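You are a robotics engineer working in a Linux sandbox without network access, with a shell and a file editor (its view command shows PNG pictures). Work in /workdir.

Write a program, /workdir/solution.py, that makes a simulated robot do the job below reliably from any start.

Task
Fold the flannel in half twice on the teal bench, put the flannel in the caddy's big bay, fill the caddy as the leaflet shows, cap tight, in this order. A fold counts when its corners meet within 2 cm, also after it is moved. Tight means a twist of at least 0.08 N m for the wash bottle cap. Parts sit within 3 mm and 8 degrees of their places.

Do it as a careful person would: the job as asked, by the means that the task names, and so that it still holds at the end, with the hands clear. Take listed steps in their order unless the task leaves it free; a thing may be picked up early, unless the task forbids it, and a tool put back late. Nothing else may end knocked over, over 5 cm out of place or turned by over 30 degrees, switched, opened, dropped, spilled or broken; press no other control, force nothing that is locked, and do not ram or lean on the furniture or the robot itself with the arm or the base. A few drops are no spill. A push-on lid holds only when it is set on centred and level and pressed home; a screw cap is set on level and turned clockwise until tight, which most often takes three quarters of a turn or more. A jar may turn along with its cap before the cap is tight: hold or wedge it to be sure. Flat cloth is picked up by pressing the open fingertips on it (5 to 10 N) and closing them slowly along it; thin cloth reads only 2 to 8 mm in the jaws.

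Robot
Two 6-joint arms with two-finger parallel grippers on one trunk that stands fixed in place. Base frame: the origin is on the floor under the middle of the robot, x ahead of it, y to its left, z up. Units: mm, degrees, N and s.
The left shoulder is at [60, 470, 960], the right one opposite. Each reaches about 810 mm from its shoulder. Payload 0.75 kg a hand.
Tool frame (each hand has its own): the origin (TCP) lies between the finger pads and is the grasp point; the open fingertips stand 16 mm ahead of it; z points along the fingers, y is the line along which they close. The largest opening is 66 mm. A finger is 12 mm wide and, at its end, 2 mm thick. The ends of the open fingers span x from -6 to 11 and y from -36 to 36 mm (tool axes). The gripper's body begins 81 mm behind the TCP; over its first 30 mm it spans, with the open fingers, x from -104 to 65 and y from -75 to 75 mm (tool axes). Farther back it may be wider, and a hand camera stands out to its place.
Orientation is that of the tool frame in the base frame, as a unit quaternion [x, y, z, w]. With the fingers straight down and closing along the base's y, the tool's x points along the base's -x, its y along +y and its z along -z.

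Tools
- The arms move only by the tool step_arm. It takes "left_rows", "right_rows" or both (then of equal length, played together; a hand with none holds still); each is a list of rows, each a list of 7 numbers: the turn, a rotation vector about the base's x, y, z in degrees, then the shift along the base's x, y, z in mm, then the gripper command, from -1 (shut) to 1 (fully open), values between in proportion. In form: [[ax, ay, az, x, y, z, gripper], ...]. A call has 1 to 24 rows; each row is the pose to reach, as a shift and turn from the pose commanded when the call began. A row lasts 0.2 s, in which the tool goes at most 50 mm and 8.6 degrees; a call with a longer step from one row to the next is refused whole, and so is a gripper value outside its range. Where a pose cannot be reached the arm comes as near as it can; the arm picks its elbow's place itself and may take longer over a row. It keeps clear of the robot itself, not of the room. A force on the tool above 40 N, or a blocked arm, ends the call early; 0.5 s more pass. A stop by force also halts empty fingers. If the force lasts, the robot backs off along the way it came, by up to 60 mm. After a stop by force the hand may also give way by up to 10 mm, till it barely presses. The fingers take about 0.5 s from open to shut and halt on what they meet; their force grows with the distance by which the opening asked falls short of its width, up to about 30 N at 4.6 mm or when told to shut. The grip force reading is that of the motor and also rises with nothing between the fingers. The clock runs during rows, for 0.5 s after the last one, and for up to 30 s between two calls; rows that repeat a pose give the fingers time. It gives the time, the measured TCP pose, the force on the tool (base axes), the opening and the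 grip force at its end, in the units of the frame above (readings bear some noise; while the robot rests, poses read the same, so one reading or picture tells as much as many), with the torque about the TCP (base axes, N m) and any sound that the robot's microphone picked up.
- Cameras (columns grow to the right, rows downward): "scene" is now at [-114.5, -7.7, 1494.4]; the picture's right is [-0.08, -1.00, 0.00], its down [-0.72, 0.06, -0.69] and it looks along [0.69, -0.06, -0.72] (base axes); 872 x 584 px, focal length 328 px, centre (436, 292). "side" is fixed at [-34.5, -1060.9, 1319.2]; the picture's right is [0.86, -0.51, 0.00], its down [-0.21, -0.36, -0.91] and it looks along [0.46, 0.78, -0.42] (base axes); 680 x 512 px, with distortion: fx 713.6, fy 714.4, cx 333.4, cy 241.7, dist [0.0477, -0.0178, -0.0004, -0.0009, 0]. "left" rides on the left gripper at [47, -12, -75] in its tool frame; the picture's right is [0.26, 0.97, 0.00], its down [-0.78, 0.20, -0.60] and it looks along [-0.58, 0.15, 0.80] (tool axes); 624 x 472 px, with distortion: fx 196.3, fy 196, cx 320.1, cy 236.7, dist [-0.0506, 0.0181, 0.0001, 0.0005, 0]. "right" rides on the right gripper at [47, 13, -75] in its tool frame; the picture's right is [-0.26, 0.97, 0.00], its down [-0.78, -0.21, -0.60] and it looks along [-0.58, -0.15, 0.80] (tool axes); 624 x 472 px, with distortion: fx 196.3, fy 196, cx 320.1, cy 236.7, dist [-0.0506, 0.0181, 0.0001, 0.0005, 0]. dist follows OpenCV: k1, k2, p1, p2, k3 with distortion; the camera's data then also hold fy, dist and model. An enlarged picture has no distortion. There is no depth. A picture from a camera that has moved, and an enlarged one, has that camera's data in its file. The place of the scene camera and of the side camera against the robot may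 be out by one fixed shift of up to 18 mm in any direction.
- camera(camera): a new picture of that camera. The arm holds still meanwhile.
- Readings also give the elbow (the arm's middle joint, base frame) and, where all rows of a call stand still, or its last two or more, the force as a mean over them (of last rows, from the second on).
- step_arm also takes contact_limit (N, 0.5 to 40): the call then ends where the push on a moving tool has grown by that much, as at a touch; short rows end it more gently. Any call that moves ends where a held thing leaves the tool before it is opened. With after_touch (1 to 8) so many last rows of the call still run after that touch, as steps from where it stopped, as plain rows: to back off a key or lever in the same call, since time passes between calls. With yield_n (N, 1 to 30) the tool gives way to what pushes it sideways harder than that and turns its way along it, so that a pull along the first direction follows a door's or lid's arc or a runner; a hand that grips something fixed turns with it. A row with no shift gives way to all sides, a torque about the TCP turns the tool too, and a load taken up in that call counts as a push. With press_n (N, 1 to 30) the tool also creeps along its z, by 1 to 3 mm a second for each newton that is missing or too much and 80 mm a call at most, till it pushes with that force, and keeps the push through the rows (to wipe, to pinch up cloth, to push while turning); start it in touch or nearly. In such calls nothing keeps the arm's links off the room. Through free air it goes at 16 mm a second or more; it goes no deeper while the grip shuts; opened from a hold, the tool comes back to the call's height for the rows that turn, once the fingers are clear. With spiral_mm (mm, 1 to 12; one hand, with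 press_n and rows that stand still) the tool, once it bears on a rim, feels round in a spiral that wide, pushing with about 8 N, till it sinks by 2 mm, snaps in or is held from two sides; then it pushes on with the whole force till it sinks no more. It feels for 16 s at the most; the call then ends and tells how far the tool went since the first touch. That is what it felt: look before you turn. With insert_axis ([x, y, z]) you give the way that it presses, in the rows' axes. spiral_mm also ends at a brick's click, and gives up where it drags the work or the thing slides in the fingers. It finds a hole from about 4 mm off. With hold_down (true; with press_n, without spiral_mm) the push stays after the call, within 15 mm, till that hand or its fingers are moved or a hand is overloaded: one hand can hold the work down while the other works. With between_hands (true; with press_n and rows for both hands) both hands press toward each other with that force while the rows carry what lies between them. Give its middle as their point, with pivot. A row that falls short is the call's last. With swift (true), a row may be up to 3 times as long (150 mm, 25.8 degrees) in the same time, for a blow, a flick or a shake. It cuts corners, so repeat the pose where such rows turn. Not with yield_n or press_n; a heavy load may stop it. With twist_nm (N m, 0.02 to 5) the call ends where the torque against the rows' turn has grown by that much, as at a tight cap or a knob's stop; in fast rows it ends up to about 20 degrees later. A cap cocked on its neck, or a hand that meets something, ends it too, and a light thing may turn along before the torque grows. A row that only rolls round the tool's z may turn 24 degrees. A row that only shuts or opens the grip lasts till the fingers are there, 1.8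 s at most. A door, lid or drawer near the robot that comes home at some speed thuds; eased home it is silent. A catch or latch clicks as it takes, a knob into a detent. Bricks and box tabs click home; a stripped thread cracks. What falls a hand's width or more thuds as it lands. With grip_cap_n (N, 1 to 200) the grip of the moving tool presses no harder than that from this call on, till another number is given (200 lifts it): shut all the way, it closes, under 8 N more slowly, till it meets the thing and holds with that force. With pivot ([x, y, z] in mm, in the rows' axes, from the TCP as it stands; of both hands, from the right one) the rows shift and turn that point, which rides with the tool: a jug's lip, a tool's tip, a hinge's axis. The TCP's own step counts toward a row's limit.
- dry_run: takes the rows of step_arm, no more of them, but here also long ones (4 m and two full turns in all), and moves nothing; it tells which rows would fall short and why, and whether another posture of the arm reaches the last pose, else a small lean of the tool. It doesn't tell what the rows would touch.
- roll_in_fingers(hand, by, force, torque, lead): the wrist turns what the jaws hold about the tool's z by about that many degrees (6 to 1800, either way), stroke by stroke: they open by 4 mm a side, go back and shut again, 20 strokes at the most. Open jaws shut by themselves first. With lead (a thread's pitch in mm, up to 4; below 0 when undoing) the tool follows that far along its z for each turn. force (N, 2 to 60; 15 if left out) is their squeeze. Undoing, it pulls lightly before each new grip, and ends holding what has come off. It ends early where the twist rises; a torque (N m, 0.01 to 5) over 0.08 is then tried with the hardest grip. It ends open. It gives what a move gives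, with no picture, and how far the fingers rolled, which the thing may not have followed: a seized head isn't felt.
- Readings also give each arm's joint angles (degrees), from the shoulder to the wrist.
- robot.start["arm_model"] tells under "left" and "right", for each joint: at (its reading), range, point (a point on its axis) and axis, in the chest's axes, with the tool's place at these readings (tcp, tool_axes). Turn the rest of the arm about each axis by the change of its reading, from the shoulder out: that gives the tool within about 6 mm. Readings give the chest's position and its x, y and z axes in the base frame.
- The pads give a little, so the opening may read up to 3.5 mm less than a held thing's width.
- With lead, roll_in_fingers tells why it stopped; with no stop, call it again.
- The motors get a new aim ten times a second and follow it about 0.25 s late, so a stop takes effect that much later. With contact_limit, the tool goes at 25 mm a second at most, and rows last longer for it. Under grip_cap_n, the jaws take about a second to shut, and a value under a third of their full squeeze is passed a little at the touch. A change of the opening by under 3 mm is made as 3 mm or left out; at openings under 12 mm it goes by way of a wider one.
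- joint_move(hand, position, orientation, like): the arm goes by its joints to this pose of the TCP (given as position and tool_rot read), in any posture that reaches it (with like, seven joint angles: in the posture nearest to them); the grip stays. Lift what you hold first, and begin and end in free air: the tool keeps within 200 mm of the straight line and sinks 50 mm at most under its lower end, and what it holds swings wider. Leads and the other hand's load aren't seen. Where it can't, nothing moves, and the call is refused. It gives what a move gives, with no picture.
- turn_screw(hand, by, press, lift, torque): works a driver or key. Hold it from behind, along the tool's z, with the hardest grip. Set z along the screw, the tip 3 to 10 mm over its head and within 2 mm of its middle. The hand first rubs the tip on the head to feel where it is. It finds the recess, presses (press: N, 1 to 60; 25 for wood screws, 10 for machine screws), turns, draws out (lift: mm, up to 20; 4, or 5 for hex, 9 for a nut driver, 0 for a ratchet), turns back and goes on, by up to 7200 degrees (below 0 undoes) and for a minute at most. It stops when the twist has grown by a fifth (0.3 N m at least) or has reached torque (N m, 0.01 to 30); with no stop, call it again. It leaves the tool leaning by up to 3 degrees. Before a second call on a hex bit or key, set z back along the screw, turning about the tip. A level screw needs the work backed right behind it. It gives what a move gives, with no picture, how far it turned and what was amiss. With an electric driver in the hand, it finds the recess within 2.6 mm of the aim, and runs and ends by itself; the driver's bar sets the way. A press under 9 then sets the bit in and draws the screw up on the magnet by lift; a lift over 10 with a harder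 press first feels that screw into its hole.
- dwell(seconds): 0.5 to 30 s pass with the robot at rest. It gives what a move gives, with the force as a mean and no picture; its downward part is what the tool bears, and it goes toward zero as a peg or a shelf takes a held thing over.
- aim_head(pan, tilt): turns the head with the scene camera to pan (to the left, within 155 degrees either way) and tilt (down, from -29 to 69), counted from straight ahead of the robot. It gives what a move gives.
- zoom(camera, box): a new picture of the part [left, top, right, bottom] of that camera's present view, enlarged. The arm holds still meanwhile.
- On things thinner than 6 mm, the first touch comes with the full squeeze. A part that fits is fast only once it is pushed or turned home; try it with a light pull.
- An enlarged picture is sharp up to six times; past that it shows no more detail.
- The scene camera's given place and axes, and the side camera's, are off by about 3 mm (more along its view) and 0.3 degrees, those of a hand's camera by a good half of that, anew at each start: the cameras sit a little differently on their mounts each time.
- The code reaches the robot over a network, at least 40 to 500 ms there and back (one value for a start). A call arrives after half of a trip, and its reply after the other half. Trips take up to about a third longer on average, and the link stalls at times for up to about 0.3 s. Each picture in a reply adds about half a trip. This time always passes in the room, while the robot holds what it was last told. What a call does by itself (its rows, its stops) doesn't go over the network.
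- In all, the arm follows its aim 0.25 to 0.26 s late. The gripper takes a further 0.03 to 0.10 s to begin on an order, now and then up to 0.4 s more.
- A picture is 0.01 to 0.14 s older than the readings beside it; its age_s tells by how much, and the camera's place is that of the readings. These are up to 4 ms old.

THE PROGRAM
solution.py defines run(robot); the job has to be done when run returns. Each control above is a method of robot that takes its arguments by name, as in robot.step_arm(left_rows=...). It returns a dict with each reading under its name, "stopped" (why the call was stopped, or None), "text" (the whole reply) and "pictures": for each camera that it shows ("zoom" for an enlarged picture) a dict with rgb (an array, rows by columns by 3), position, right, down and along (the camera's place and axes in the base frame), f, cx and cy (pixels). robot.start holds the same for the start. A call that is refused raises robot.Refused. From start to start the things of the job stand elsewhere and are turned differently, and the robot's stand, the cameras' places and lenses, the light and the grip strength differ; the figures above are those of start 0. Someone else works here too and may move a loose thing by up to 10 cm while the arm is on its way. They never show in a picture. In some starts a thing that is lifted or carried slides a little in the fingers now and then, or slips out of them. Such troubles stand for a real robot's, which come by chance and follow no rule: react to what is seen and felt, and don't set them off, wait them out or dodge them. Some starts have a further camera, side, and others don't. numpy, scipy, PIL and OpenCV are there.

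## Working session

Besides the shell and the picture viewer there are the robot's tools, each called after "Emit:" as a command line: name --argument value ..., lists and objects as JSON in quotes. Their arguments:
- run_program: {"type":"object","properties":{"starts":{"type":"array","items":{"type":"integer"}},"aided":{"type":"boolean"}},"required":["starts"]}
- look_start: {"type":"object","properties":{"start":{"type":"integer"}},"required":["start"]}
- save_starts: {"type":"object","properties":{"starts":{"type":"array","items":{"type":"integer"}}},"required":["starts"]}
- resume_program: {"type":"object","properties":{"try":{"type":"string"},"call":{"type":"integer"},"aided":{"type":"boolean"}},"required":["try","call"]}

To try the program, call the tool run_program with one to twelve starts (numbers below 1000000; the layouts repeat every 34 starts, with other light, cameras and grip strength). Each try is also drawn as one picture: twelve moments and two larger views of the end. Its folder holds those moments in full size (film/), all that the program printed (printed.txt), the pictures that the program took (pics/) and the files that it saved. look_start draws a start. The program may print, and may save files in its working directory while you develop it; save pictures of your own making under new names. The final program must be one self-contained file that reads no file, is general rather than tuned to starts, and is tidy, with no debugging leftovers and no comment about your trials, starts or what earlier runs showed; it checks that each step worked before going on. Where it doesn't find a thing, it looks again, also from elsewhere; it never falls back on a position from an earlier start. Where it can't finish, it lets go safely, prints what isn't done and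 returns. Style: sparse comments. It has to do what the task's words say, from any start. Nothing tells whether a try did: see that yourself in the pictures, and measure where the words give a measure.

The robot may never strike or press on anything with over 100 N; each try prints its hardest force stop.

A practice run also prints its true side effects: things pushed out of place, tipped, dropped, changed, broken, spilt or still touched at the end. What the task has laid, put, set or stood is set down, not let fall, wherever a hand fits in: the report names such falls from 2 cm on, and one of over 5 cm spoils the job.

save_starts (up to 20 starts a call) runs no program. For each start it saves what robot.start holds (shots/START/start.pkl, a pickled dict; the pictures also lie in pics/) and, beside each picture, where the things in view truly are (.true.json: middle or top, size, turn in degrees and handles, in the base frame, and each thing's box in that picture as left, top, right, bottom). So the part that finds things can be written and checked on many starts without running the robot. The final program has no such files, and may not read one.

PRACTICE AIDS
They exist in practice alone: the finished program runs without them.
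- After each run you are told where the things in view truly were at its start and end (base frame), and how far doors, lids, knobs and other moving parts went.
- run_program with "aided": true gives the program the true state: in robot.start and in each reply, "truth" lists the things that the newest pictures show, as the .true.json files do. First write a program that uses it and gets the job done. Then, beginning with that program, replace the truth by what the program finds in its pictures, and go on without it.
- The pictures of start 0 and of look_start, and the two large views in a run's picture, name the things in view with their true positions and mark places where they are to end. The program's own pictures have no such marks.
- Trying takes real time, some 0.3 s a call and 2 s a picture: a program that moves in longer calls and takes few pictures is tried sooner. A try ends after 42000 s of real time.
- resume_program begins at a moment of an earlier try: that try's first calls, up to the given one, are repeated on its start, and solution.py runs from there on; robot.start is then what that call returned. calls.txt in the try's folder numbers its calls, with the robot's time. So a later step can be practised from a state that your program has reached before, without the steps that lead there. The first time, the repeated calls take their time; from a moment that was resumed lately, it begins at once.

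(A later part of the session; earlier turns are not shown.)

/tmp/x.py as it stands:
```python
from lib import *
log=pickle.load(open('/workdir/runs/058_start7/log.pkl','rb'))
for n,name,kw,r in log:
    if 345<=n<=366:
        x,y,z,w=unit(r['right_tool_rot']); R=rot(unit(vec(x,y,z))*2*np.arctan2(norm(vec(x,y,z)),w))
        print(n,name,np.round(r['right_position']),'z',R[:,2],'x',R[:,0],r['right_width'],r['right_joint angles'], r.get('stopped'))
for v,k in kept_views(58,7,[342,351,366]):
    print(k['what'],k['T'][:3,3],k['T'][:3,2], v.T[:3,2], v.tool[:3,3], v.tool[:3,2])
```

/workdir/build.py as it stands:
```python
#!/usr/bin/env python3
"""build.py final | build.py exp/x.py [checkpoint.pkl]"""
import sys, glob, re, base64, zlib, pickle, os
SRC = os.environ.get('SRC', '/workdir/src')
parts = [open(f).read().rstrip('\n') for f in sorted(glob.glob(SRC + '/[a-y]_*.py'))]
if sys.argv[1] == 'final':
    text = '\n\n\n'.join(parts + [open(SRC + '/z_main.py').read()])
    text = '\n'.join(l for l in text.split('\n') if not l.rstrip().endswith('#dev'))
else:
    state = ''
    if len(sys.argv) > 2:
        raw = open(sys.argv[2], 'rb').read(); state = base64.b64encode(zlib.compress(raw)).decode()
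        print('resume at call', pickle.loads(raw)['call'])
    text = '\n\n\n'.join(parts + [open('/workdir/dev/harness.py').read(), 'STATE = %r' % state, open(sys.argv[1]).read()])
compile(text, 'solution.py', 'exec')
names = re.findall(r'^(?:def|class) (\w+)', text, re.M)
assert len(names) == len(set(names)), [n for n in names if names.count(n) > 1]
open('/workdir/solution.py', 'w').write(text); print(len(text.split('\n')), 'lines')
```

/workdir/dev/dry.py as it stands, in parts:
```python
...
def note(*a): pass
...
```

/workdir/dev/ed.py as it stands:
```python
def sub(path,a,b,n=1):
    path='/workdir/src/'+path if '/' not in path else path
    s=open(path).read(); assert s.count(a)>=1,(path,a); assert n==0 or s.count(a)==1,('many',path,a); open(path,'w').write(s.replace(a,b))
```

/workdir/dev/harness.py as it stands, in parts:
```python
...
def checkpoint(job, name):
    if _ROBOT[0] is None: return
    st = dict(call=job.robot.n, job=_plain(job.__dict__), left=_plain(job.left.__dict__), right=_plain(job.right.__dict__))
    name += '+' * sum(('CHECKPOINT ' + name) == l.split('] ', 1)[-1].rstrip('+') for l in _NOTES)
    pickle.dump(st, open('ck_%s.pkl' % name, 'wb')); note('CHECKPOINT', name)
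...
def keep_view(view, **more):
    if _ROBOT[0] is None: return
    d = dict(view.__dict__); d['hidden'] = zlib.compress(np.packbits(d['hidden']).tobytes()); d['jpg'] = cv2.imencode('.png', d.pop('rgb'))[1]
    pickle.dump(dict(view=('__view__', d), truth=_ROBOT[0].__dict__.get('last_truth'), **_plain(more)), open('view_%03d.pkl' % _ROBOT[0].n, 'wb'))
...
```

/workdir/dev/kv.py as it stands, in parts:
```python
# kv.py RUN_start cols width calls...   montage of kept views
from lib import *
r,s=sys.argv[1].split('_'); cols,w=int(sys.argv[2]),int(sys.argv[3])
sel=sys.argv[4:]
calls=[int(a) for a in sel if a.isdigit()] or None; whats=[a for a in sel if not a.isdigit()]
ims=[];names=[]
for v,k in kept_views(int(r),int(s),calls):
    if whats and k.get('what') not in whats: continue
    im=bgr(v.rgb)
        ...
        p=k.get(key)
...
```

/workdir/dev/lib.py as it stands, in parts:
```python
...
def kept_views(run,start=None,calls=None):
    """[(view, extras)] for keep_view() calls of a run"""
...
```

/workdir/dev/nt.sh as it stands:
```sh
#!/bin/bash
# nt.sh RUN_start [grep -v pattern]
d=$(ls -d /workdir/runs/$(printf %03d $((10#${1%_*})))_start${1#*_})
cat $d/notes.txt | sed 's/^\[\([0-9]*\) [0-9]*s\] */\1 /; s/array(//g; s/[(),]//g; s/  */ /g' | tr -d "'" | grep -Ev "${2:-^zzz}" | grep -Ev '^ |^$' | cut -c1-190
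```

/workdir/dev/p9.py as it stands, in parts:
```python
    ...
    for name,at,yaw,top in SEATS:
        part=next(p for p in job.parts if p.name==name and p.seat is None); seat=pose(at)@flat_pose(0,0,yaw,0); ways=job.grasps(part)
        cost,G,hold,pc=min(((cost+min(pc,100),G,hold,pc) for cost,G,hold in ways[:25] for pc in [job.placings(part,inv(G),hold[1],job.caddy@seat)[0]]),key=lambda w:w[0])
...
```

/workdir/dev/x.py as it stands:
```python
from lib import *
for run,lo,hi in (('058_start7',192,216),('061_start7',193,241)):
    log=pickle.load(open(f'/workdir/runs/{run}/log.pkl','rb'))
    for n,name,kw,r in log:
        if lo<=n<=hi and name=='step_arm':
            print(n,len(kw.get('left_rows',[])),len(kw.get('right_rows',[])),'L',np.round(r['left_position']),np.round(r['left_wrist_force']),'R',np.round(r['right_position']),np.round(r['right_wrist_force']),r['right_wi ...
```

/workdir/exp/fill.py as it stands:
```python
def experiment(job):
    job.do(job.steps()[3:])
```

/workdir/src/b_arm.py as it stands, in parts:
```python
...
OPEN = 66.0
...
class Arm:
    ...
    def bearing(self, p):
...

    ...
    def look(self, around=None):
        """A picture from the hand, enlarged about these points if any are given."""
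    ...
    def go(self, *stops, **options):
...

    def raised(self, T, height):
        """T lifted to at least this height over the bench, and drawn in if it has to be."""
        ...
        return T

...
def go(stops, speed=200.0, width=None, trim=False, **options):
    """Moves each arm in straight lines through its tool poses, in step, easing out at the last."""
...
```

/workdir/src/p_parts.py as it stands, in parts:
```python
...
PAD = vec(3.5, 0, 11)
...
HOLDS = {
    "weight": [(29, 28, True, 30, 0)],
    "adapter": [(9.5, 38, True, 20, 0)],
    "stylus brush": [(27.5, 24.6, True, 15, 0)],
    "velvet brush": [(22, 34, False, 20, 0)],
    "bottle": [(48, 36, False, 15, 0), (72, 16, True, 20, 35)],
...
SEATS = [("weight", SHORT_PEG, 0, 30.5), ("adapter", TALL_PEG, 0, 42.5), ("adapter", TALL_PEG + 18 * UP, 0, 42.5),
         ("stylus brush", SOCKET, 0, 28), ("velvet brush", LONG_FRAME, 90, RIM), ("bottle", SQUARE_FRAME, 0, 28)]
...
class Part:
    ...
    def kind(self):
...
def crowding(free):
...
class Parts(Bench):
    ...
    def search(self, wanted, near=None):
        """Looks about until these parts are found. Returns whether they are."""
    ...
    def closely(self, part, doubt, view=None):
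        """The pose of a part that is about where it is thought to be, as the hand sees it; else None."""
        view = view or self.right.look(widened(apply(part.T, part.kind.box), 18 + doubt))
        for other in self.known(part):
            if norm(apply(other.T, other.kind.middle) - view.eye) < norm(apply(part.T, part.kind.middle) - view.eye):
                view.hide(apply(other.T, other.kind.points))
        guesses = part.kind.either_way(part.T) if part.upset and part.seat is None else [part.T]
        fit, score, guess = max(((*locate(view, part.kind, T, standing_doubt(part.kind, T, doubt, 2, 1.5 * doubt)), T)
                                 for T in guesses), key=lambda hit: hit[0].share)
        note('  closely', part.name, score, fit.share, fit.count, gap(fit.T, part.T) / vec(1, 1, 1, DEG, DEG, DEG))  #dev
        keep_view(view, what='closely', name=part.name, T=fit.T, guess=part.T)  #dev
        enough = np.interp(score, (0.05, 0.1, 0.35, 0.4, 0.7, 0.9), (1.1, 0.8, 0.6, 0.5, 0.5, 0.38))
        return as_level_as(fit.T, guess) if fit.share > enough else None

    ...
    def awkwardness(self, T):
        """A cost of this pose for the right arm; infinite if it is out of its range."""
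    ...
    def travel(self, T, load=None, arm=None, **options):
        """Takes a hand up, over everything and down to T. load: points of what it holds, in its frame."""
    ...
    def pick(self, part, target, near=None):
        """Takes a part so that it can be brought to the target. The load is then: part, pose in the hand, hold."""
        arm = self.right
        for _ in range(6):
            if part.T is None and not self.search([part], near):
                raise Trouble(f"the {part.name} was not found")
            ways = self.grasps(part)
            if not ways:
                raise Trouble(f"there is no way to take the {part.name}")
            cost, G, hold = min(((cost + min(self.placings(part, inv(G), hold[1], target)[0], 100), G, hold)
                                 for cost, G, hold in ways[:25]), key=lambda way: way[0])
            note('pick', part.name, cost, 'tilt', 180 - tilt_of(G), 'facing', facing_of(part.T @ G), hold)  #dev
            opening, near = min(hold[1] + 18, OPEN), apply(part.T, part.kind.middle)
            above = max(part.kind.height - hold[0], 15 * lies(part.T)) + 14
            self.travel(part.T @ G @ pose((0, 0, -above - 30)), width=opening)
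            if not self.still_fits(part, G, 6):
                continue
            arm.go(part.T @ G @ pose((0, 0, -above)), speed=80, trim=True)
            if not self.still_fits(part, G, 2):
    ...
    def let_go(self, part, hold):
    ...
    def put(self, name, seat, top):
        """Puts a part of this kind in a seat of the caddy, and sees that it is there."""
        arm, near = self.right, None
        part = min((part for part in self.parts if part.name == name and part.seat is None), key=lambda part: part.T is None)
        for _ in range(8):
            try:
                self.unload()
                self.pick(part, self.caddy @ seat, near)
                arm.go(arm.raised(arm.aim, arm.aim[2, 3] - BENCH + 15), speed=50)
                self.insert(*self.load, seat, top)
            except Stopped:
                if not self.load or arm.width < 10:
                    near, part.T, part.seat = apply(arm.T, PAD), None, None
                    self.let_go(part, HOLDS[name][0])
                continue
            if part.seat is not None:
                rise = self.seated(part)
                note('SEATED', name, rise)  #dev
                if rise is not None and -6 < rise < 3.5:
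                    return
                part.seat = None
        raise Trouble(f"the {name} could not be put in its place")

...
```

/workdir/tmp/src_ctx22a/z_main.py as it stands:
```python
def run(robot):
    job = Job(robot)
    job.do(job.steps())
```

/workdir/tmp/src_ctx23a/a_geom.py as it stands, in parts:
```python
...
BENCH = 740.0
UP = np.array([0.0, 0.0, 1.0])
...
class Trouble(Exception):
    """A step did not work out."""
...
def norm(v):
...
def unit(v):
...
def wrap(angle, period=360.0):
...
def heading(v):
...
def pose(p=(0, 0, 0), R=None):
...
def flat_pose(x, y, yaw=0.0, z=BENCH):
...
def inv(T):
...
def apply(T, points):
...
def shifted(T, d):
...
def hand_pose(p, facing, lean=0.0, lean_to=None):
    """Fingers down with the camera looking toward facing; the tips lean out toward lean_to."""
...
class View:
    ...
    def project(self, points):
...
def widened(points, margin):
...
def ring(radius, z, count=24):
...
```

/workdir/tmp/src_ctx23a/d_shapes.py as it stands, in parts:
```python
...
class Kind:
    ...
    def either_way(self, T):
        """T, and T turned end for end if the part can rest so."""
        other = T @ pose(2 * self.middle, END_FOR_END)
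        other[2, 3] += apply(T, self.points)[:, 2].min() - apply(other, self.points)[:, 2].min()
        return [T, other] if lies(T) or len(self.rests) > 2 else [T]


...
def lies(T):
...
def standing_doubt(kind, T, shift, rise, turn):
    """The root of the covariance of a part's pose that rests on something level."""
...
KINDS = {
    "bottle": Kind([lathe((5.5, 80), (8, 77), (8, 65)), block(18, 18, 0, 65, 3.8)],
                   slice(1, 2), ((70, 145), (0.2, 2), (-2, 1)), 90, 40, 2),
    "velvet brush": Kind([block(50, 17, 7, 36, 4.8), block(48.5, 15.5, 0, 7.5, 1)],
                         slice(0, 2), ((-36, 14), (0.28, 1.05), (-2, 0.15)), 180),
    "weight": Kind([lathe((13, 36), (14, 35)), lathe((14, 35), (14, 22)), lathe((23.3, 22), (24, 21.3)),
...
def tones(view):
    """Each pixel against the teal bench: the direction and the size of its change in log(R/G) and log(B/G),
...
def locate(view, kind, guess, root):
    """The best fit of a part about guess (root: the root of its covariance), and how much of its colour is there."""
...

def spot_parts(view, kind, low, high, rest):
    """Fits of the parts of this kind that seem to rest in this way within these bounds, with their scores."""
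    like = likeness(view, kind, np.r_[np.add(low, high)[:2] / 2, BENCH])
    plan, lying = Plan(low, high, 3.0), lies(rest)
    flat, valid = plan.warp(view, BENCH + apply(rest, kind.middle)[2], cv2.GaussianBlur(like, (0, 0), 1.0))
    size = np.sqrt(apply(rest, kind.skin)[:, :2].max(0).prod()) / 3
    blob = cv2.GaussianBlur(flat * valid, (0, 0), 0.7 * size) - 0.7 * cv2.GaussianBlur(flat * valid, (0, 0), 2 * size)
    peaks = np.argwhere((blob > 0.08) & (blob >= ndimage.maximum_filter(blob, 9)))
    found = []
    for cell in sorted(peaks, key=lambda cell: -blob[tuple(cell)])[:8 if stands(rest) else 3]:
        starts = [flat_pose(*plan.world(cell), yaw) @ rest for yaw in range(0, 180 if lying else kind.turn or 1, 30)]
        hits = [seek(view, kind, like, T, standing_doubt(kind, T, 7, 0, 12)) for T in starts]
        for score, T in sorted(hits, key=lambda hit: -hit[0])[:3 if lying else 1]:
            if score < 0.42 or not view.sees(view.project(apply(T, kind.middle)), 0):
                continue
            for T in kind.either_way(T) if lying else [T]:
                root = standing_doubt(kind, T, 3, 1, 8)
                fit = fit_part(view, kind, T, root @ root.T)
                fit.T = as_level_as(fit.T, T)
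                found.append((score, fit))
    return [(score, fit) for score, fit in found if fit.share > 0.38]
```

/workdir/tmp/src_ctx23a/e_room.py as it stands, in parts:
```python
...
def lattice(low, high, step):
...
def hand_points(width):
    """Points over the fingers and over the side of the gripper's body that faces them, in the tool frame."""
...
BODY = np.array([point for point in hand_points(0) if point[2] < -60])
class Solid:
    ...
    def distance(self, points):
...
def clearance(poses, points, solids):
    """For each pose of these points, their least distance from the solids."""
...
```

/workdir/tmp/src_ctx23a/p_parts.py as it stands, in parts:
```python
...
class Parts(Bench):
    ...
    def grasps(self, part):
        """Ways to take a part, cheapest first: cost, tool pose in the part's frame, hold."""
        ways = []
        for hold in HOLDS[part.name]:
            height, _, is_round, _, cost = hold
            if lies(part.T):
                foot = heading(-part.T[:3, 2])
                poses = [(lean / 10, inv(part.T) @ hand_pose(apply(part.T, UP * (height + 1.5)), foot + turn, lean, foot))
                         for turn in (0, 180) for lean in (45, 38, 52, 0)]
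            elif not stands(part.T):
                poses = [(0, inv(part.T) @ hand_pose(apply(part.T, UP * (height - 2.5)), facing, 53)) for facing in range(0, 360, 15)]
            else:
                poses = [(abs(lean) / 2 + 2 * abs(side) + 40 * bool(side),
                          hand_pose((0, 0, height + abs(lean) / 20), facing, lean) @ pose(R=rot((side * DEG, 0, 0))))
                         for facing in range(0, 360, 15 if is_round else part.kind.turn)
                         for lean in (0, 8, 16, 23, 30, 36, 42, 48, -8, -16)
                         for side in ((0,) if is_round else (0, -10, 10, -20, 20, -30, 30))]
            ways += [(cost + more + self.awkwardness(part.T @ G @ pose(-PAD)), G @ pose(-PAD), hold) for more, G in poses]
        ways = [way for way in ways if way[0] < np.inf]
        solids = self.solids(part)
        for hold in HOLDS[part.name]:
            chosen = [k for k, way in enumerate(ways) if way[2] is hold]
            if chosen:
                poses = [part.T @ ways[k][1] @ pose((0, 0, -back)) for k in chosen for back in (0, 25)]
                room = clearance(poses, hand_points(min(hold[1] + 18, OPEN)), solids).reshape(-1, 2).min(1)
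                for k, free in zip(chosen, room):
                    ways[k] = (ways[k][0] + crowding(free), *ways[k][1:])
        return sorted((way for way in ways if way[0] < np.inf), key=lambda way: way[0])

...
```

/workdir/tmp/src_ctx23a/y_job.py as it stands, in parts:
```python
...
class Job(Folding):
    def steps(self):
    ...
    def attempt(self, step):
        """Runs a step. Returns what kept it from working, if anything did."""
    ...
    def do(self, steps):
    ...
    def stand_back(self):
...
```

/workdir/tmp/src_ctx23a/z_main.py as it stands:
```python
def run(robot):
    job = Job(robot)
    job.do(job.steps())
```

```bash
cd /workdir; dev/nt.sh 177_1 'settle|stock|caddy' | cut -c1-120 | tail -14; cat > exp/u_base.py <<'EOF'
def upset(job, name, a, b, high, yaw=0):
    arm = job.right
    part = next(p for p in job.parts if p.name == name and p.seat is None and not p.upset)
    hold = HOLDS[name][0]
    def ways(part):
        Ts = [part.T @ hand_pose((0, 0, hold[0] + 3), f, a) @ pose(-PAD) for f in range(0, 360, part.kind.turn or 15)]
        free = clearance(Ts, hand_points(min(hold[1] + 18, OPEN)), job.solids(part))
        return sorted([(job.awkwardness(T) + crowding(c), inv(part.T) @ T, hold) for T, c in zip(Ts, free) if job.awkwardness(T) + crowding(c) < np.inf], key=lambda w: w[0])[:1]
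    job.grasps = ways
    try:
        job.pick(part, part.T)
    except Trouble as t:
        note('no upset', name, t); return
    finally:
        del job.grasps
    _, held, _ = job.load
    solids = job.solids(part)
    spots = job.area + lattice((-60, -420, 0), (220, -170, 0), 20)
    room = np.min([solid.distance(spots + 10 * UP) for solid in solids], 0)
    spot = spots[np.argmax(np.minimum(room, 100) - abs(np.linalg.norm((spots - arm.shoulder)[:, :2], axis=1) - 420) / 8)]
    cands = []
    for f in range(0, 360, 15):
        T = hand_pose(spot, f, b)
        T = shifted(T, UP * max(BENCH + high - apply(T @ held, part.kind.points)[:, 2].min(), BENCH + 9 - apply(T, BODY)[:, 2].min()))
        cands.append((job.awkwardness(T) + crowding(clearance([T], hand_points(60), solids)[0]), f, T))
    c, f, T = min(cands)
    arm.go(arm.raised(arm.aim, 50), speed=50)
    job.travel(shifted(T, 15 * UP), apply(held, part.kind.points[::7]), speed=130)
    arm.go(T, speed=40)
    job.let_go(part, hold)
    part.upset = True
    job.search([part], spot)
    tr = [(t['name'], t['centre'], t.get('tilt')) for t in job.robot.last_truth if norm(np.array(t['centre'][:2]) - spot[:2]) < 60]
    note('UPSET', name, c, spot, tr, None if part.T is None else part.T[:3, 2:].T)
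EOF
cat > exp/u1.py <<'EOF'
def experiment(job):
    job.search(job.parts)
    upset(job, 'cap', 54, -62, 10)
    cap = job.parts[-1]
    if cap.T is not None:
        p = apply(cap.T, cap.kind.middle)
        for lean, d in ((0, 60), (30, 50), (0, 120)):
            job.travel(hand_pose(p, job.right.bearing(p) - 60 * bool(lean), lean) @ pose((0, 0, -d)), width=45)
            keep_view(job.right.look(widened(p[None], 45)), what='cap', T=cap.T)
    upset(job, 'bottle', 45, -45, 2)
    upset(job, 'weight', 45, -45, 2)
    upset(job, 'adapter', 45, -45, 1)
    upset(job, 'stylus brush', 45, -45, 2)
    checkpoint(job, 'upset')
    job.do(job.steps()[3:])
EOF
cat exp/u_base.py exp/u1.py > tmp/x.py; ./build.py tmp/x.py runs/176_start13/ck_stowed.pkl
```

```text
348 closely stylus brush 0.77 0.90 119 [ 0.07 0.18 -0.05 0.05 0.02 0. ]
352 gripped 23.80 12.10 [-1.05 -0.09 -0.56]
353 set down stylus brush [ 433.66 -327.19 740. ]
355 in hand stylus brush 0.61 0.98 96 [-0.21 -0.32 -0.35 -0.29 -0.1 0.38]
359 pick stylus brush 11.77 tilt 40.00 facing 80.94 27.5 24.6 True 15 0
361 closely stylus brush 1.00 0.94 100 [ 2.91 -0.21 -1.17 0.01 0. -0.22]
363 closely stylus brush 0.98 0.93 100 [ 0.22 0.29 -0.11 0.04 -0.01 -0.03]
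366 gripped 23.80 13.00 [-1. -0.3 -0.19]
369 in hand stylus brush 0.68 0.97 67 [ 0.72 -0.21 -0.87 0.22 -0.75 0.2 ]
375 entered [-0.34 0.2 7.89] 15.00 [-6.1 -4.1 2.4]
376 down [-0.17 0.09 0.31] [-6.7 -4.5 4.5]
379 closely stylus brush 0.93 0.95 104 [ 0.36 -0.34 0.94 -0.01 0.02 0. ]
379 SEATED stylus brush 0.88
379 END wall 64.13 cpu 6.80
resume at call 218
2320 lines
```

Emit:
resume_program --try "176_start13" --call 218 --aided true

```text
start 13: the program ran to its end; ended at 484 s after 18 calls; force stops 0; side effects: none; picture: runs/178_start13/film.png
truly, at the start (base frame, mm): flannel middle [407.0, 221.0, 741.0], its own corners [[224.0, 346.0, 741.0], [281.0, 50.0, 741.0], [580.0, 100.0, 741.0], [523.0, 397.0, 743.0]], 100% lying open; teal bench top [520.0, 80.0, 740.0], turned -90.0 degrees; caddy's big bay top [451.0, -70.0, 748.0], turned -90.0 degrees; velvet record brush middle [253.0, -323.0, 758.0], turned 102.0 degrees; record wash bottle middle [326.0, -277.0, 780.0], turned -84.0 degrees; record weight middle [357.0, -422.0, 758.0], turned 125.0 degrees; spindle adapter middle [404.0, -323.0, 749.0], turned 5.0 degrees; spindle adapter middle [646.0, -256.0, 749.0], turned -81.0 degrees; stylus brush middle [387.0, -259.0, 760.0], turned 34.0 degrees; wash bottle cap middle [611.0, -397.0, 749.0], turned 51.0 degrees; brush stand middle [495.0, -235.0, 749.0], turned 180.0 degrees; record care caddy middle [385.0, -70.0, 761.0], turned -90.0 degrees; leaflet middle [683.0, 13.0, 873.0], turned -87.0 degrees
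truly, at the end (base frame, mm): flannel middle [475.0, -37.0, 755.0], its own corners [[543.0, 23.0, 749.0], [543.0, 26.0, 750.0], [543.0, 25.0, 749.0], [543.0, 18.0, 753.0]], 23% lying open; teal bench top [520.0, 80.0, 740.0], turned -90.0 degrees; caddy's big bay top [451.0, -70.0, 748.0], turned -90.0 degrees; velvet record brush middle [253.0, -323.0, 758.0], turned 102.0 degrees; record wash bottle middle [326.0, -277.0, 780.0], turned -84.0 degrees; record weight middle [357.0, -422.0, 758.0], turned 125.0 degrees; spindle adapter middle [404.0, -323.0, 749.0], turned 5.0 degrees; spindle adapter middle [646.0, -256.0, 749.0], turned -81.0 degrees; stylus brush middle [387.0, -259.0, 760.0], turned 34.0 degrees; wash bottle cap middle [404.0, -366.0, 753.0], turned -69.0 degrees; brush stand middle [495.0, -235.0, 749.0], turned 180.0 degrees
2]) - spot[:2]) < 60]
                                                                                                 ~^^^^^^^^^^
KeyError: 'centre'
```

```bash
cd /workdir; python3 - <<'EOF'
p='exp/u_base.py'; t=open(p).read()
t=t.replace("if norm(np.array(t['centre'][:2])","if 'centre' in t and norm(np.array(t['centre'][:2])")
t=t.replace("p.seat is None and not p.upset)","p.seat is None)")
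t=t.replace("        free = clearance(Ts,","        if lies(part.T):\n            Ts = [hand_pose(apply(part.T, UP * hold[0]), heading(part.T[:3, 2]), a) @ pose(-PAD)]\n        free = clearance(Ts,")
t=t.replace("cands.append((job.awkwardness(T) +","cands.append((job.awkwardness(T) + abs(abs(wrap(f - arm.bearing(spot))) - 90) +")
open(p,'w').write(t)
p='exp/u1.py'; t=open(p).read()
t=t.replace("upset(job, 'cap', 54, -62, 10)","upset(job, 'cap', 45, -45, 1)\n    checkpoint(job, 'caplies')\n    upset(job, 'cap', 48, -42, 1)")
open(p,'w').write(t)
EOF
cat exp/u_base.py exp/u1.py > tmp/x.py; ./build.py tmp/x.py runs/176_start13/ck_stowed.pkl
```

```text
resume at call 218
2324 lines
```

Emit:
resume_program --try "176_start13" --call 218 --aided true

```text
start 13: the program ran to its end; ended at 811 s after 187 calls; force stops 0; side effects: none; picture: runs/179_start13/film.png
truly, at the start (base frame, mm): flannel middle [407.0, 221.0, 741.0], its own corners [[224.0, 346.0, 741.0], [281.0, 50.0, 741.0], [580.0, 100.0, 741.0], [523.0, 397.0, 743.0]], 100% lying open; teal bench top [520.0, 80.0, 740.0], turned -90.0 degrees; caddy's big bay top [451.0, -70.0, 748.0], turned -90.0 degrees; velvet record brush middle [253.0, -323.0, 758.0], turned 102.0 degrees; record wash bottle middle [326.0, -277.0, 780.0], turned -84.0 degrees; record weight middle [357.0, -422.0, 758.0], turned 125.0 degrees; spindle adapter middle [404.0, -323.0, 749.0], turned 5.0 degrees; spindle adapter middle [646.0, -256.0, 749.0], turned -81.0 degrees; stylus brush middle [387.0, -259.0, 760.0], turned 34.0 degrees; wash bottle cap middle [611.0, -397.0, 749.0], turned 51.0 degrees; brush stand middle [495.0, -235.0, 749.0], turned 180.0 degrees; record care caddy middle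 [385.0, -70.0, 761.0], turned -90.0 degrees; leaflet middle [683.0, 13.0, 873.0], turned -87.0 degrees
truly, at the end (base frame, mm): flannel middle [475.0, -37.0, 755.0], its own corners [[543.0, 23.0, 749.0], [543.0, 26.0, 750.0], [543.0, 25.0, 749.0], [543.0, 18.0, 753.0]], 23% lying open; teal bench top [520.0, 80.0, 740.0], turned -90.0 degrees; caddy's big bay top [451.0, -70.0, 748.0], turned -90.0 degrees; velvet record brush middle [253.0, -323.0, 758.0], turned 102.0 degrees; record wash bottle middle [565.0, -463.0, 758.0], turned -90.0 degrees; record weight middle [402.0, -467.0, 763.0], turned 0.0 degrees; spindle adapter middle [558.0, -324.0, 759.0], turned 29.0 degrees; spindle adapter middle [646.0, -256.0, 749.0], turned -81.0 degrees; stylus brush middle [418.0, -355.0, 753.0], turned -157.0 degrees; wash bottle cap middle [485.0, -408.0, 749.0], turned 128.0 degrees; brush stand middle [495.0, -235.0, 749.0], turned 180.0 degrees
Not done: fill the caddy; screw the cap on tight (the weight was not found)
```

```bash
cd /workdir; dev/nt.sh 179_13 'settle|stock|caddy|in hand|entered|twist' | cut -c1-170 | head -120
```

```text
219 pick cap 4.98 tilt 45.00 facing 44.99 9.5 27 True 12 0
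221 closely cap 0.94 0.83 80 [ 2.76 0.18 -2.08 -0.03 0.05 0. ]
223 closely cap 0.92 0.74 71 [ 0.34 0.39 0.06 -0.03 0.06 0. ]
226 gripped 26.10 10.20 [-0.66 -0.27 -0.06]
234 UPSET cap 12.38 [ 476.06 -410.4 740. ] [wash bottle cap [488.0 -400.0 753.0] 90] [[ 0.21 -0.98 0. ]
234 CHECKPOINT caplies
234 pick cap 11.79 tilt 137.75 facing -78.03 9.5 27 True 12 0
236 closely cap 0.83 0.86 80 [-0.32 0.5 -0.92 0.01 0. 4.03]
238 closely cap 0.34 0.82 73 [ 0.17 -0.76 -0.5 -0.01 -0. -1.66]
241 gripped 26.50 10.10 [ 0.07 0.13 -0.75]
248 UPSET cap 12.38 [ 476.06 -410.4 740. ] [wash bottle cap [485.0 -408.0 749.0] 180] [[ -0. 0. -1. ]
254 pick bottle 7.95 tilt 45.00 facing 96.18 48 36 False 15 0
256 closely bottle 0.80 0.72 203 [-0.34 -3.81 -0.08 -0.14 0.22 -0.07]
258 closely bottle 0.76 0.65 181 [ 0.12 0.18 -0.42 -0.09 0.14 -0.29]
261 gripped 34.70 15.50 [1.04 0.5 0.78]
271 UPSET bottle 7.86 [ 556.06 -487.32 740. ] [record wash bottle [565.0 -463.0 758.0] 90] [[ 0.01 -1. -0. ]
271 pick weight 6.75 tilt 45.00 facing 60.00 29 28 True 30 0
273 closely weight 0.71 0.67 218 [ 0.92 -1.77 -1.89 0.2 -0.22 0. ]
275 closely weight 0.65 0.57 177 [ 0.3 0.28 0.16 0.27 -0.21 0. ]
278 gripped 27.30 32.60 [-0.79 0.38 0.23]
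298 UPSET weight 8.74 [ 396.06 -487.32 740. ] [record weight [402.0 -467.0 763.0] 90] None
298 pick adapter 9.74 tilt 45.00 facing 74.99 9.5 38 True 20 0
300 closely adapter 1.00 0.78 146 [ 0.11 0.75 -2.92 0.17 -0.01 0. ]
302 closely adapter 0.00 0.84 82 [-0.41 -1.02 0.78 0.02 0.09 -0. ]
304 pick adapter 23.55 tilt 45.00 facing -75.02 9.5 38 True 20 0
306 closely adapter 0.95 0.74 87 [-0.16 0.63 -1.35 -0.11 -0.08 -0. ]
308 closely adapter 0.95 0.88 85 [ 0.24 -1.69 -0.29 -0.14 0.06 0. ]
313 gripped 36.70 17.60 [ 0.35 -0.14 0.47]
324 UPSET adapter 21.60 [ 556.06 -333.48 740. ] [spindle adapter [558.0 -324.0 759.0] 90] [[ 0.53 -0.85 0.01]
324 pick stylus brush 6.63 tilt 45.00 facing -15.00 27.5 24.6 True 15 0
326 closely stylus brush 1.00 0.83 100 [ 1.54 0.04 -1.83 0.17 -0.04 0. ]
328 closely stylus brush 0.96 0.86 107 [-0.14 0.07 0.17 0.22 -0.06 0. ]
331 gripped 23.80 12.60 [-0.22 -1.06 -0.59]
338 UPSET stylus brush 26.16 [ 396.06 -314.25 740. ] [stylus brush [418.0 -355.0 753.0] 91] [[ -0.41 0.91 0.01]
338 CHECKPOINT upset
340 pick weight 110.16 tilt 70.07 facing 4.67 29 28 True 30 0
342 closely weight 0.15 0.33 68 [ 36.52 1.45 0.34 0.19 -1.05 176.77]
356 TROUBLE Traceback most recent call last:
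<run_path>.Trouble: the weight was not found
380 TROUBLE Traceback most recent call last:
<run_path>.Trouble: the weight was not found
404 TROUBLE Traceback most recent call last:
<run_path>.Trouble: the weight was not found
405 END wall 340.39 cpu 59.52
```

```bash
cd /workdir/dev; python3 kv.py 179_13 4 400 234 236 248 250 252 254 286 342
```

```text
8
```

View /workdir/tmp/a.png

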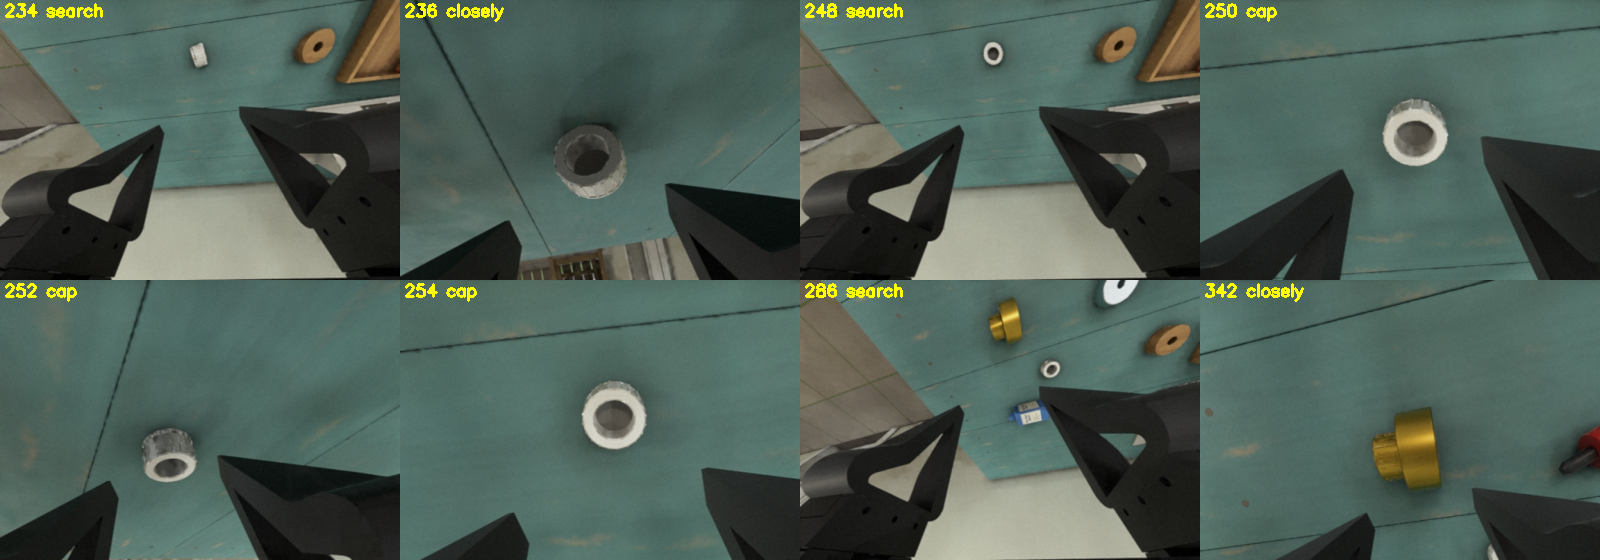

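```bash
cd /workdir/dev; cat > /tmp/e.py <<'EOF'
from ed import sub
sub('d_shapes.py', '''range(0, 180 if lying else kind.turn or 1, 30)]''', '''range(0, 360 if lying else kind.turn or 1, 30)]''')
sub('d_shapes.py', '''def spot_parts(view, kind, low, high, rest):''', '''def cap_reversed(view, T):
    """Whether the end of the cap that faces the camera shows the bore where T has the top, or the top where it has the bore."""
    toward_eye = unit(apply(inv(T), view.eye) - 9 * UP)[2]
    rim, inner = (view.pick(tones(view)[2], view.project(apply(T, ring(radius, 18 * (toward_eye > 0))))) for radius in (10.5, 5.5))
    note('  bore', toward_eye, np.abs(inner - np.median(rim)).mean())  #dev
    return abs(toward_eye) > 0.25 and (np.abs(inner - np.median(rim)).mean() > 0.1) == (toward_eye > 0)


def spot_parts(view, kind, low, high, rest):''')
sub('p_parts.py', '''        guesses = part.kind.either_way(part.T) if part.upset and part.seat is None else [part.T]
        fit, score, guess = max(((*locate(view, part.kind, T, standing_doubt(part.kind, T, doubt, 2, 1.5 * doubt)), T)
                                 for T in guesses), key=lambda hit: hit[0].share)
''', '''        guesses = part.kind.either_way(part.T) if part.upset and part.seat is None else [part.T]
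        hits = [(*locate(view, part.kind, T, standing_doubt(part.kind, T, doubt, 2, 1.5 * doubt)), T) for T in guesses]
        reverse = cap_reversed(view, hits[0][0].T) if part.name == "cap" else hits[-1][0].share > hits[0][0].share + 0.03
        fit, score, guess = hits[-1 if reverse else 0]
''')
EOF
python3 - < /tmp/e.py; python3 - <<'EOF'
from lib import *
import lib,time
lib.note=lambda *a: print('   ',*[round(float(x),3) if not isinstance(x,str) else x for x in a],end='')
for r,s,calls in ((179,13,[221,223,236,238,250,252,254]),(176,21,[371,373,375,377])):
    for v,k in kept_views(r,s,calls):
        kind=KINDS['cap']; T=k['T']; fit,sc=locate(v,kind,T,standing_doubt(kind,T,4,2,6))
        print(k['file'][-7:-4],round(fit.T[2,2],1),cap_reversed(v,fit.T))
for v,k in kept_views(179,13,[286,288,290,292]):
    t=time.time(); kind=KINDS['weight']
    print([(round(sc,2),round(f.share,2),f.T[:3,3].round(),f.T[:3,2].round(1)) for sc,f in spot_parts(v,kind,k['low'],k['high'],kind.on_side)],time.time()-t)
EOF
```

```text
      bore 0.472 0.005221 1.0 False
      bore 0.403 0.017223 1.0 False
      bore -0.893 0.503236 0.0 False
      bore -0.931 0.245238 0.0 False
      bore -0.937 0.747250 -1.0 False
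      bore -0.628 0.836252 -1.0 False
      bore -0.97 0.851254 -1.0 False
      bore 0.342 0.02371 1.0 False
      bore -0.954 0.008373 -1.0 True
      bore 0.33 0.019375 1.0 False
      bore -0.949 0.008377 -1.0 True
[(0.64, 0.55, array([ 395., -447.,  764.]), array([-0., -1., -0.])), (0.62, 0.54, array([ 395., -448.,  764.]), array([-0., -1., -0.])), (0.61, 0.53, array([ 395., -447.,  764.]), array([-0., -1., -0.]))] 0.31636643409729004
[(0.69, 0.56, array([ 392., -444.,  764.]), array([-0.1, -1. , -0. ])), (0.68, 0.54, array([ 392., -444.,  764.]), array([-0.1, -1. , -0. ])), (0.67, 0.59, array([ 392., -444.,  764.]), array([-0.1, -1. , -0. ]))] 0.3169429302215576
[] 0.008213043212890625
[] 0.007847070693969727
```

```bash
cd /workdir/dev; cat > /tmp/e.py <<'EOF'
from ed import sub
sub('p_parts.py', '''            except Stopped:
                if not self.load or arm.width < 10:
                    near, part.T, part.seat = apply(arm.T, PAD), None, None
                    self.let_go(part, HOLDS[name][0])
                continue
''', '''            except Stopped:
                if not self.load or arm.width < 10:
                    near, part.T = apply(arm.T, PAD), None
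                    part.seat = seat if norm((near - apply(self.caddy, seat[:3, 3]))[:2]) < 30 else None
                    self.let_go(part, HOLDS[name][0])
''')
EOF
python3 - < /tmp/e.py; cd ..; ./build.py exp/fill.py runs/179_start13/ck_upset.pkl
```

```text
resume at call 338
2282 lines
```

Emit:
resume_program --try "179_start13" --call 338 --aided true

```text
start 13: the program ran to its end; ended at 734 s after 30 calls; force stops 0; side effects: none; picture: runs/180_start13/film.png
truly, at the start (base frame, mm): flannel middle [407.0, 221.0, 741.0], its own corners [[224.0, 346.0, 741.0], [281.0, 50.0, 741.0], [580.0, 100.0, 741.0], [523.0, 397.0, 743.0]], 100% lying open; teal bench top [520.0, 80.0, 740.0], turned -90.0 degrees; caddy's big bay top [451.0, -70.0, 748.0], turned -90.0 degrees; velvet record brush middle [253.0, -323.0, 758.0], turned 102.0 degrees; record wash bottle middle [326.0, -277.0, 780.0], turned -84.0 degrees; record weight middle [357.0, -422.0, 758.0], turned 125.0 degrees; spindle adapter middle [404.0, -323.0, 749.0], turned 5.0 degrees; spindle adapter middle [646.0, -256.0, 749.0], turned -81.0 degrees; stylus brush middle [387.0, -259.0, 760.0], turned 34.0 degrees; wash bottle cap middle [611.0, -397.0, 749.0], turned 51.0 degrees; brush stand middle [495.0, -235.0, 749.0], turned 180.0 degrees; record care caddy middle [385.0, -70.0, 761.0], turned -90.0 degrees; leaflet middle [683.0, 13.0, 873.0], turned -87.0 degrees
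truly, at the end (base frame, mm): flannel middle [475.0, -37.0, 755.0], its own corners [[542.0, 23.0, 749.0], [542.0, 26.0, 750.0], [542.0, 25.0, 749.0], [542.0, 19.0, 753.0]], 23% lying open; teal bench top [520.0, 80.0, 740.0], turned -90.0 degrees; caddy's big bay top [451.0, -70.0, 748.0], turned -90.0 degrees; velvet record brush middle [253.0, -323.0, 758.0], turned 102.0 degrees; record wash bottle middle [566.0, -469.0, 758.0], turned -91.0 degrees; record weight middle [316.0, -10.0, 772.0], turned 104.0 degrees; spindle adapter middle [557.0, -326.0, 759.0], turned 30.0 degrees; spindle adapter middle [646.0, -256.0, 749.0], turned -81.0 degrees; stylus brush middle [412.0, -325.0, 760.0], turned 72.0 degrees; wash bottle cap middle [485.0, -408.0, 749.0], turned 128.0 degrees; brush stand middle [495.0, -235.0, 749.0], turned 180.0 degrees
Not done: fill the caddy; screw the cap on tight (there is no way to take the adapter)
```

```bash
cd /workdir; dev/nt.sh 180_13 'settle|stock|caddy|twist|bore' | cut -c1-130 | head -120
```

```text
340 pick weight 11.30 tilt 46.90 facing -93.62 29 28 True 30 0
342 closely weight 0.80 0.67 203 [ 0.86 -0.3 -5.49 0.08 0. 4. ]
344 closely weight 0.83 0.63 194 [-0.26 -0.19 0.24 0.09 -0. -0.36]
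347 gripped 26.50 32.90 [ 0.15 0.47 -0.15]
351 in hand weight 0.72 0.70 164 [ 0.29 -0.09 -1.73 -0.34 -1.18 0.37]
354 entered [0.83 0.17 8.79] 17.50 [ 0.9 2.4 -1.1]
355 down [ 0.09 0.07 -1.74] [-1.2 -6.3 4.2]
358 closely weight 0.80 0.66 208 [ 0.11 0.59 -0.61 0.14 -0.22 -0. ]
358 SEATED weight -0.61
358 CHECKPOINT part1
358 pick adapter 39.20 tilt 46.61 facing -57.74 9.5 38 True 20 0
361 closely adapter 0.70 0.90 110 [ 9.05 -15.84 -2.1 -0.01 1.26 177.11]
361 pick adapter 47.01 tilt 40.39 facing -60.63 9.5 38 True 20 0
363 closely adapter 0.28 0.56 68 [ -11.01 17.54 1.44 0.09 -1.33 -174.46]
365 TROUBLE Traceback most recent call last:
<run_path>.Trouble: there is no way to take the adapter
367 TROUBLE Traceback most recent call last:
<run_path>.Trouble: there is no way to take the adapter
368 TROUBLE Traceback most recent call last:
<run_path>.Trouble: there is no way to take the adapter
368 END wall 66.44 cpu 18.86
```

```bash
cd /workdir; dev/nt.sh 180_13 'settle|caddy|twist|bore' | grep stock | cut -c1-130 | tail -22; cd dev; python3 kv.py 180_13 4 400 342 361 363 365
```

```text
340 stock velvet brush 0.92 0.88 230 [ 241.25 -318.19 740.31] [0. 0. 1.]
340 stock weight 0.67 0.73 82 [ 390.4 -444.91 763.84] [-0.06 -1. 0. ]
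340 stock stylus brush 0.84 0.95 69 [ 402.16 -321.67 779.94] [-0.01 0.01 -1. ]
340 stock stand 0.98 0.98 111 [ 485.13 -232.52 739.87] [0. 0. 1.]
340 stock adapter 0.91 0.92 89 [ 635.28 -252.88 740.02] [-0. -0.01 1. ]
340 stock cap 0.88 0.83 45 [ 473.79 -404.81 757.87] [ 0. -0. -1.]
365 stock bottle 0.61 0.86 152 [ 557.68 -426.45 759.05] [-0.02 -1. -0. ]
365 stock adapter 0.72 0.84 70 [ 637.69 -254.63 740.1 ] [-0. 0. 1.]
365 stock adapter 0.57 0.39 13 [ 622.09 -181.84 758.89] [-0.01 -1. 0.01]
365 stock cap 0.73 0.87 52 [ 552.58 -333.82 753.62] [-0.48 0.87 -0.01]
367 stock bottle 0.50 0.80 104 [ 555.59 -426.11 758.09] [-0.01 -1. -0. ]
367 stock velvet brush 0.93 0.86 220 [ 241.15 -317.8 740.35] [ 0.01 -0.01 1. ]
367 stock stylus brush 0.84 0.95 69 [ 402.25 -321.62 779.91] [-0.01 0. -1. ]
367 stock stand 0.95 0.98 110 [ 485.15 -232.52 739.87] [0. 0. 1.]
367 stock adapter 0.91 0.91 88 [ 635.26 -252.88 740.02] [-0. -0. 1.]
367 stock cap 0.88 0.81 44 [ 473.75 -404.78 757.87] [ 0. -0. -1.]
368 stock bottle 0.50 0.82 106 [ 555.78 -426.14 757.99] [-0.01 -1. -0. ]
368 stock velvet brush 0.93 0.88 230 [ 241.26 -318.13 740.37] [0. 0. 1.]
368 stock stylus brush 0.83 0.95 69 [ 402.24 -321.7 779.87] [-0.01 0.01 -1. ]
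368 stock stand 0.96 0.98 111 [ 485.15 -232.52 739.86] [0. 0.01 1. ]
368 stock adapter 0.90 0.93 90 [ 635.21 -252.98 740.06] [ 0. -0. 1.]
368 stock cap 0.89 0.85 46 [ 473.77 -404.85 757.87] [ 0. 0. -1.]
4
```

View /workdir/tmp/a.png

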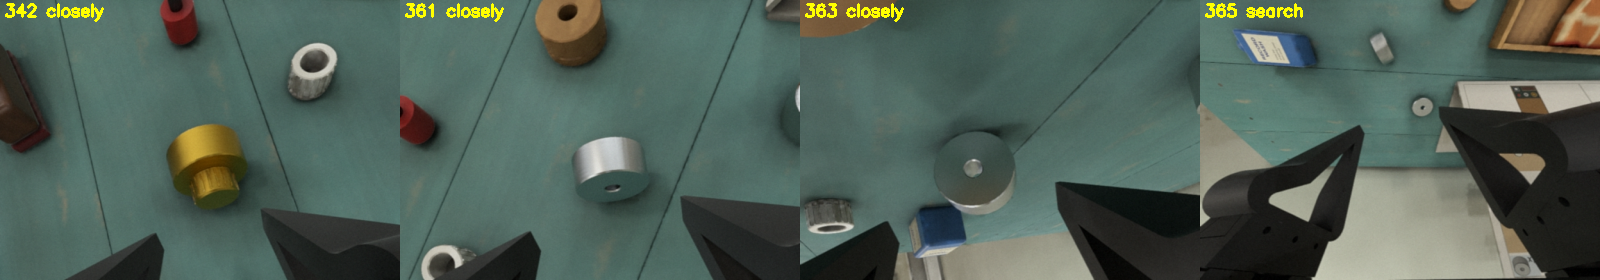

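```bash
cd /workdir/dev; grep -h "stock" ../runs/1[067][246]_*/notes.txt | awk '{for(i=1;i<=NF;i++) if($i ~ /^0\.[0-9][0-9]$|^1\.00$/){print $4,$(i+2); break}}' | sort -k1,1 -k2,2n | awk '{if($1!=l){n=0;l=$1} if(n++<4) printf "%s:%s ",$1,$2}'; echo; cat > /tmp/e.py <<'EOF'
from ed import sub
sub('d_shapes.py', '''for score, fit in found if fit.share > 0.38]''', '''for score, fit in found if fit.share > 0.38 and fit.count > 18]''')
sub('p_parts.py', '''            if not ways:
                raise Trouble(f"there is no way to take the {part.name}")
''', '''            if not ways:
                near, part.T = part.T[:3, 3], None
                continue
''')
sub('d_shapes.py', '''        return [T, other] if lies(T) or len(self.rests) > 2 else [T]''', '''        return [T, other] if lies(T) and self.height > 20 or len(self.rests) > 2 else [T]''')
sub('d_shapes.py', '''"""T, and T turned end for end if the part can rest so."""''', '''"""T, and T turned end for end if the part can rest so and its ends differ."""''')
EOF
python3 - < /tmp/e.py; cd ..; cat > exp/u2.py <<'EOF'
def experiment(job):
    job.search(job.parts)
    for name, at, yaw, top in SEATS[1:]:
        job.attempt(lambda: job.put(name, pose(at) @ flat_pose(0, 0, yaw, 0), top))
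        job.stand_back() if job.load else 0
        checkpoint(job, name.split()[0])
    job.do(job.steps()[4:])
EOF
./build.py exp/u2.py runs/180_start13/ck_part1.pkl
```

```text
adapter:70 adapter:70 adapter:73 adapter:75 bottle:60 bottle:62 bottle:63 bottle:64 cap:28 cap:28 cap:33 cap:33 stand:65 stand:71 stand:71 stand:71 stylus:25 stylus:27 stylus:28 stylus:28 velvet:70 velvet:98 velvet:109 velvet:112 weight:97 weight:102 weight:106 weight:111 
resume at call 358
2288 lines
```

Emit:
resume_program --try "180_start13" --call 358 --aided true

```text
start 13: the program ran to its end; ended at 1076 s after 165 calls; force stops 0; side effects: none; picture: runs/181_start13/film.png
truly, at the start (base frame, mm): flannel middle [407.0, 221.0, 741.0], its own corners [[224.0, 346.0, 741.0], [281.0, 50.0, 741.0], [580.0, 100.0, 741.0], [523.0, 397.0, 743.0]], 100% lying open; teal bench top [520.0, 80.0, 740.0], turned -90.0 degrees; caddy's big bay top [451.0, -70.0, 748.0], turned -90.0 degrees; velvet record brush middle [253.0, -323.0, 758.0], turned 102.0 degrees; record wash bottle middle [326.0, -277.0, 780.0], turned -84.0 degrees; record weight middle [357.0, -422.0, 758.0], turned 125.0 degrees; spindle adapter middle [404.0, -323.0, 749.0], turned 5.0 degrees; spindle adapter middle [646.0, -256.0, 749.0], turned -81.0 degrees; stylus brush middle [387.0, -259.0, 760.0], turned 34.0 degrees; wash bottle cap middle [611.0, -397.0, 749.0], turned 51.0 degrees; brush stand middle [495.0, -235.0, 749.0], turned 180.0 degrees; record care caddy middle [385.0, -70.0, 761.0], turned -90.0 degrees; leaflet middle [683.0, 13.0, 873.0], turned -87.0 degrees
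truly, at the end (base frame, mm): flannel middle [475.0, -36.0, 755.0], its own corners [[542.0, 23.0, 749.0], [542.0, 26.0, 750.0], [542.0, 25.0, 749.0], [542.0, 19.0, 753.0]], 23% lying open; teal bench top [520.0, 80.0, 740.0], turned -90.0 degrees; caddy's big bay top [451.0, -70.0, 748.0], turned -90.0 degrees; velvet record brush middle [254.0, -35.0, 772.0], turned -90.0 degrees; record wash bottle middle [566.0, -469.0, 758.0], turned -91.0 degrees; record weight middle [316.0, -10.0, 772.0], turned 104.0 degrees; spindle adapter middle [557.0, -326.0, 759.0], turned 30.0 degrees; spindle adapter middle [644.0, -255.0, 749.0], turned -85.0 degrees; stylus brush middle [323.0, -134.0, 774.0], turned -94.0 degrees; wash bottle cap middle [485.0, -408.0, 749.0], turned 128.0 degrees; brush stand middle [495.0, -235.0, 749.0], turned 180.0 degrees
Not done: screw the cap on tight (matmul: Input operand 0 does not have enough dimensions (has 0, gufunc core with signature (n?,k),(k,m?)->(n?,m?) requires 1))
```

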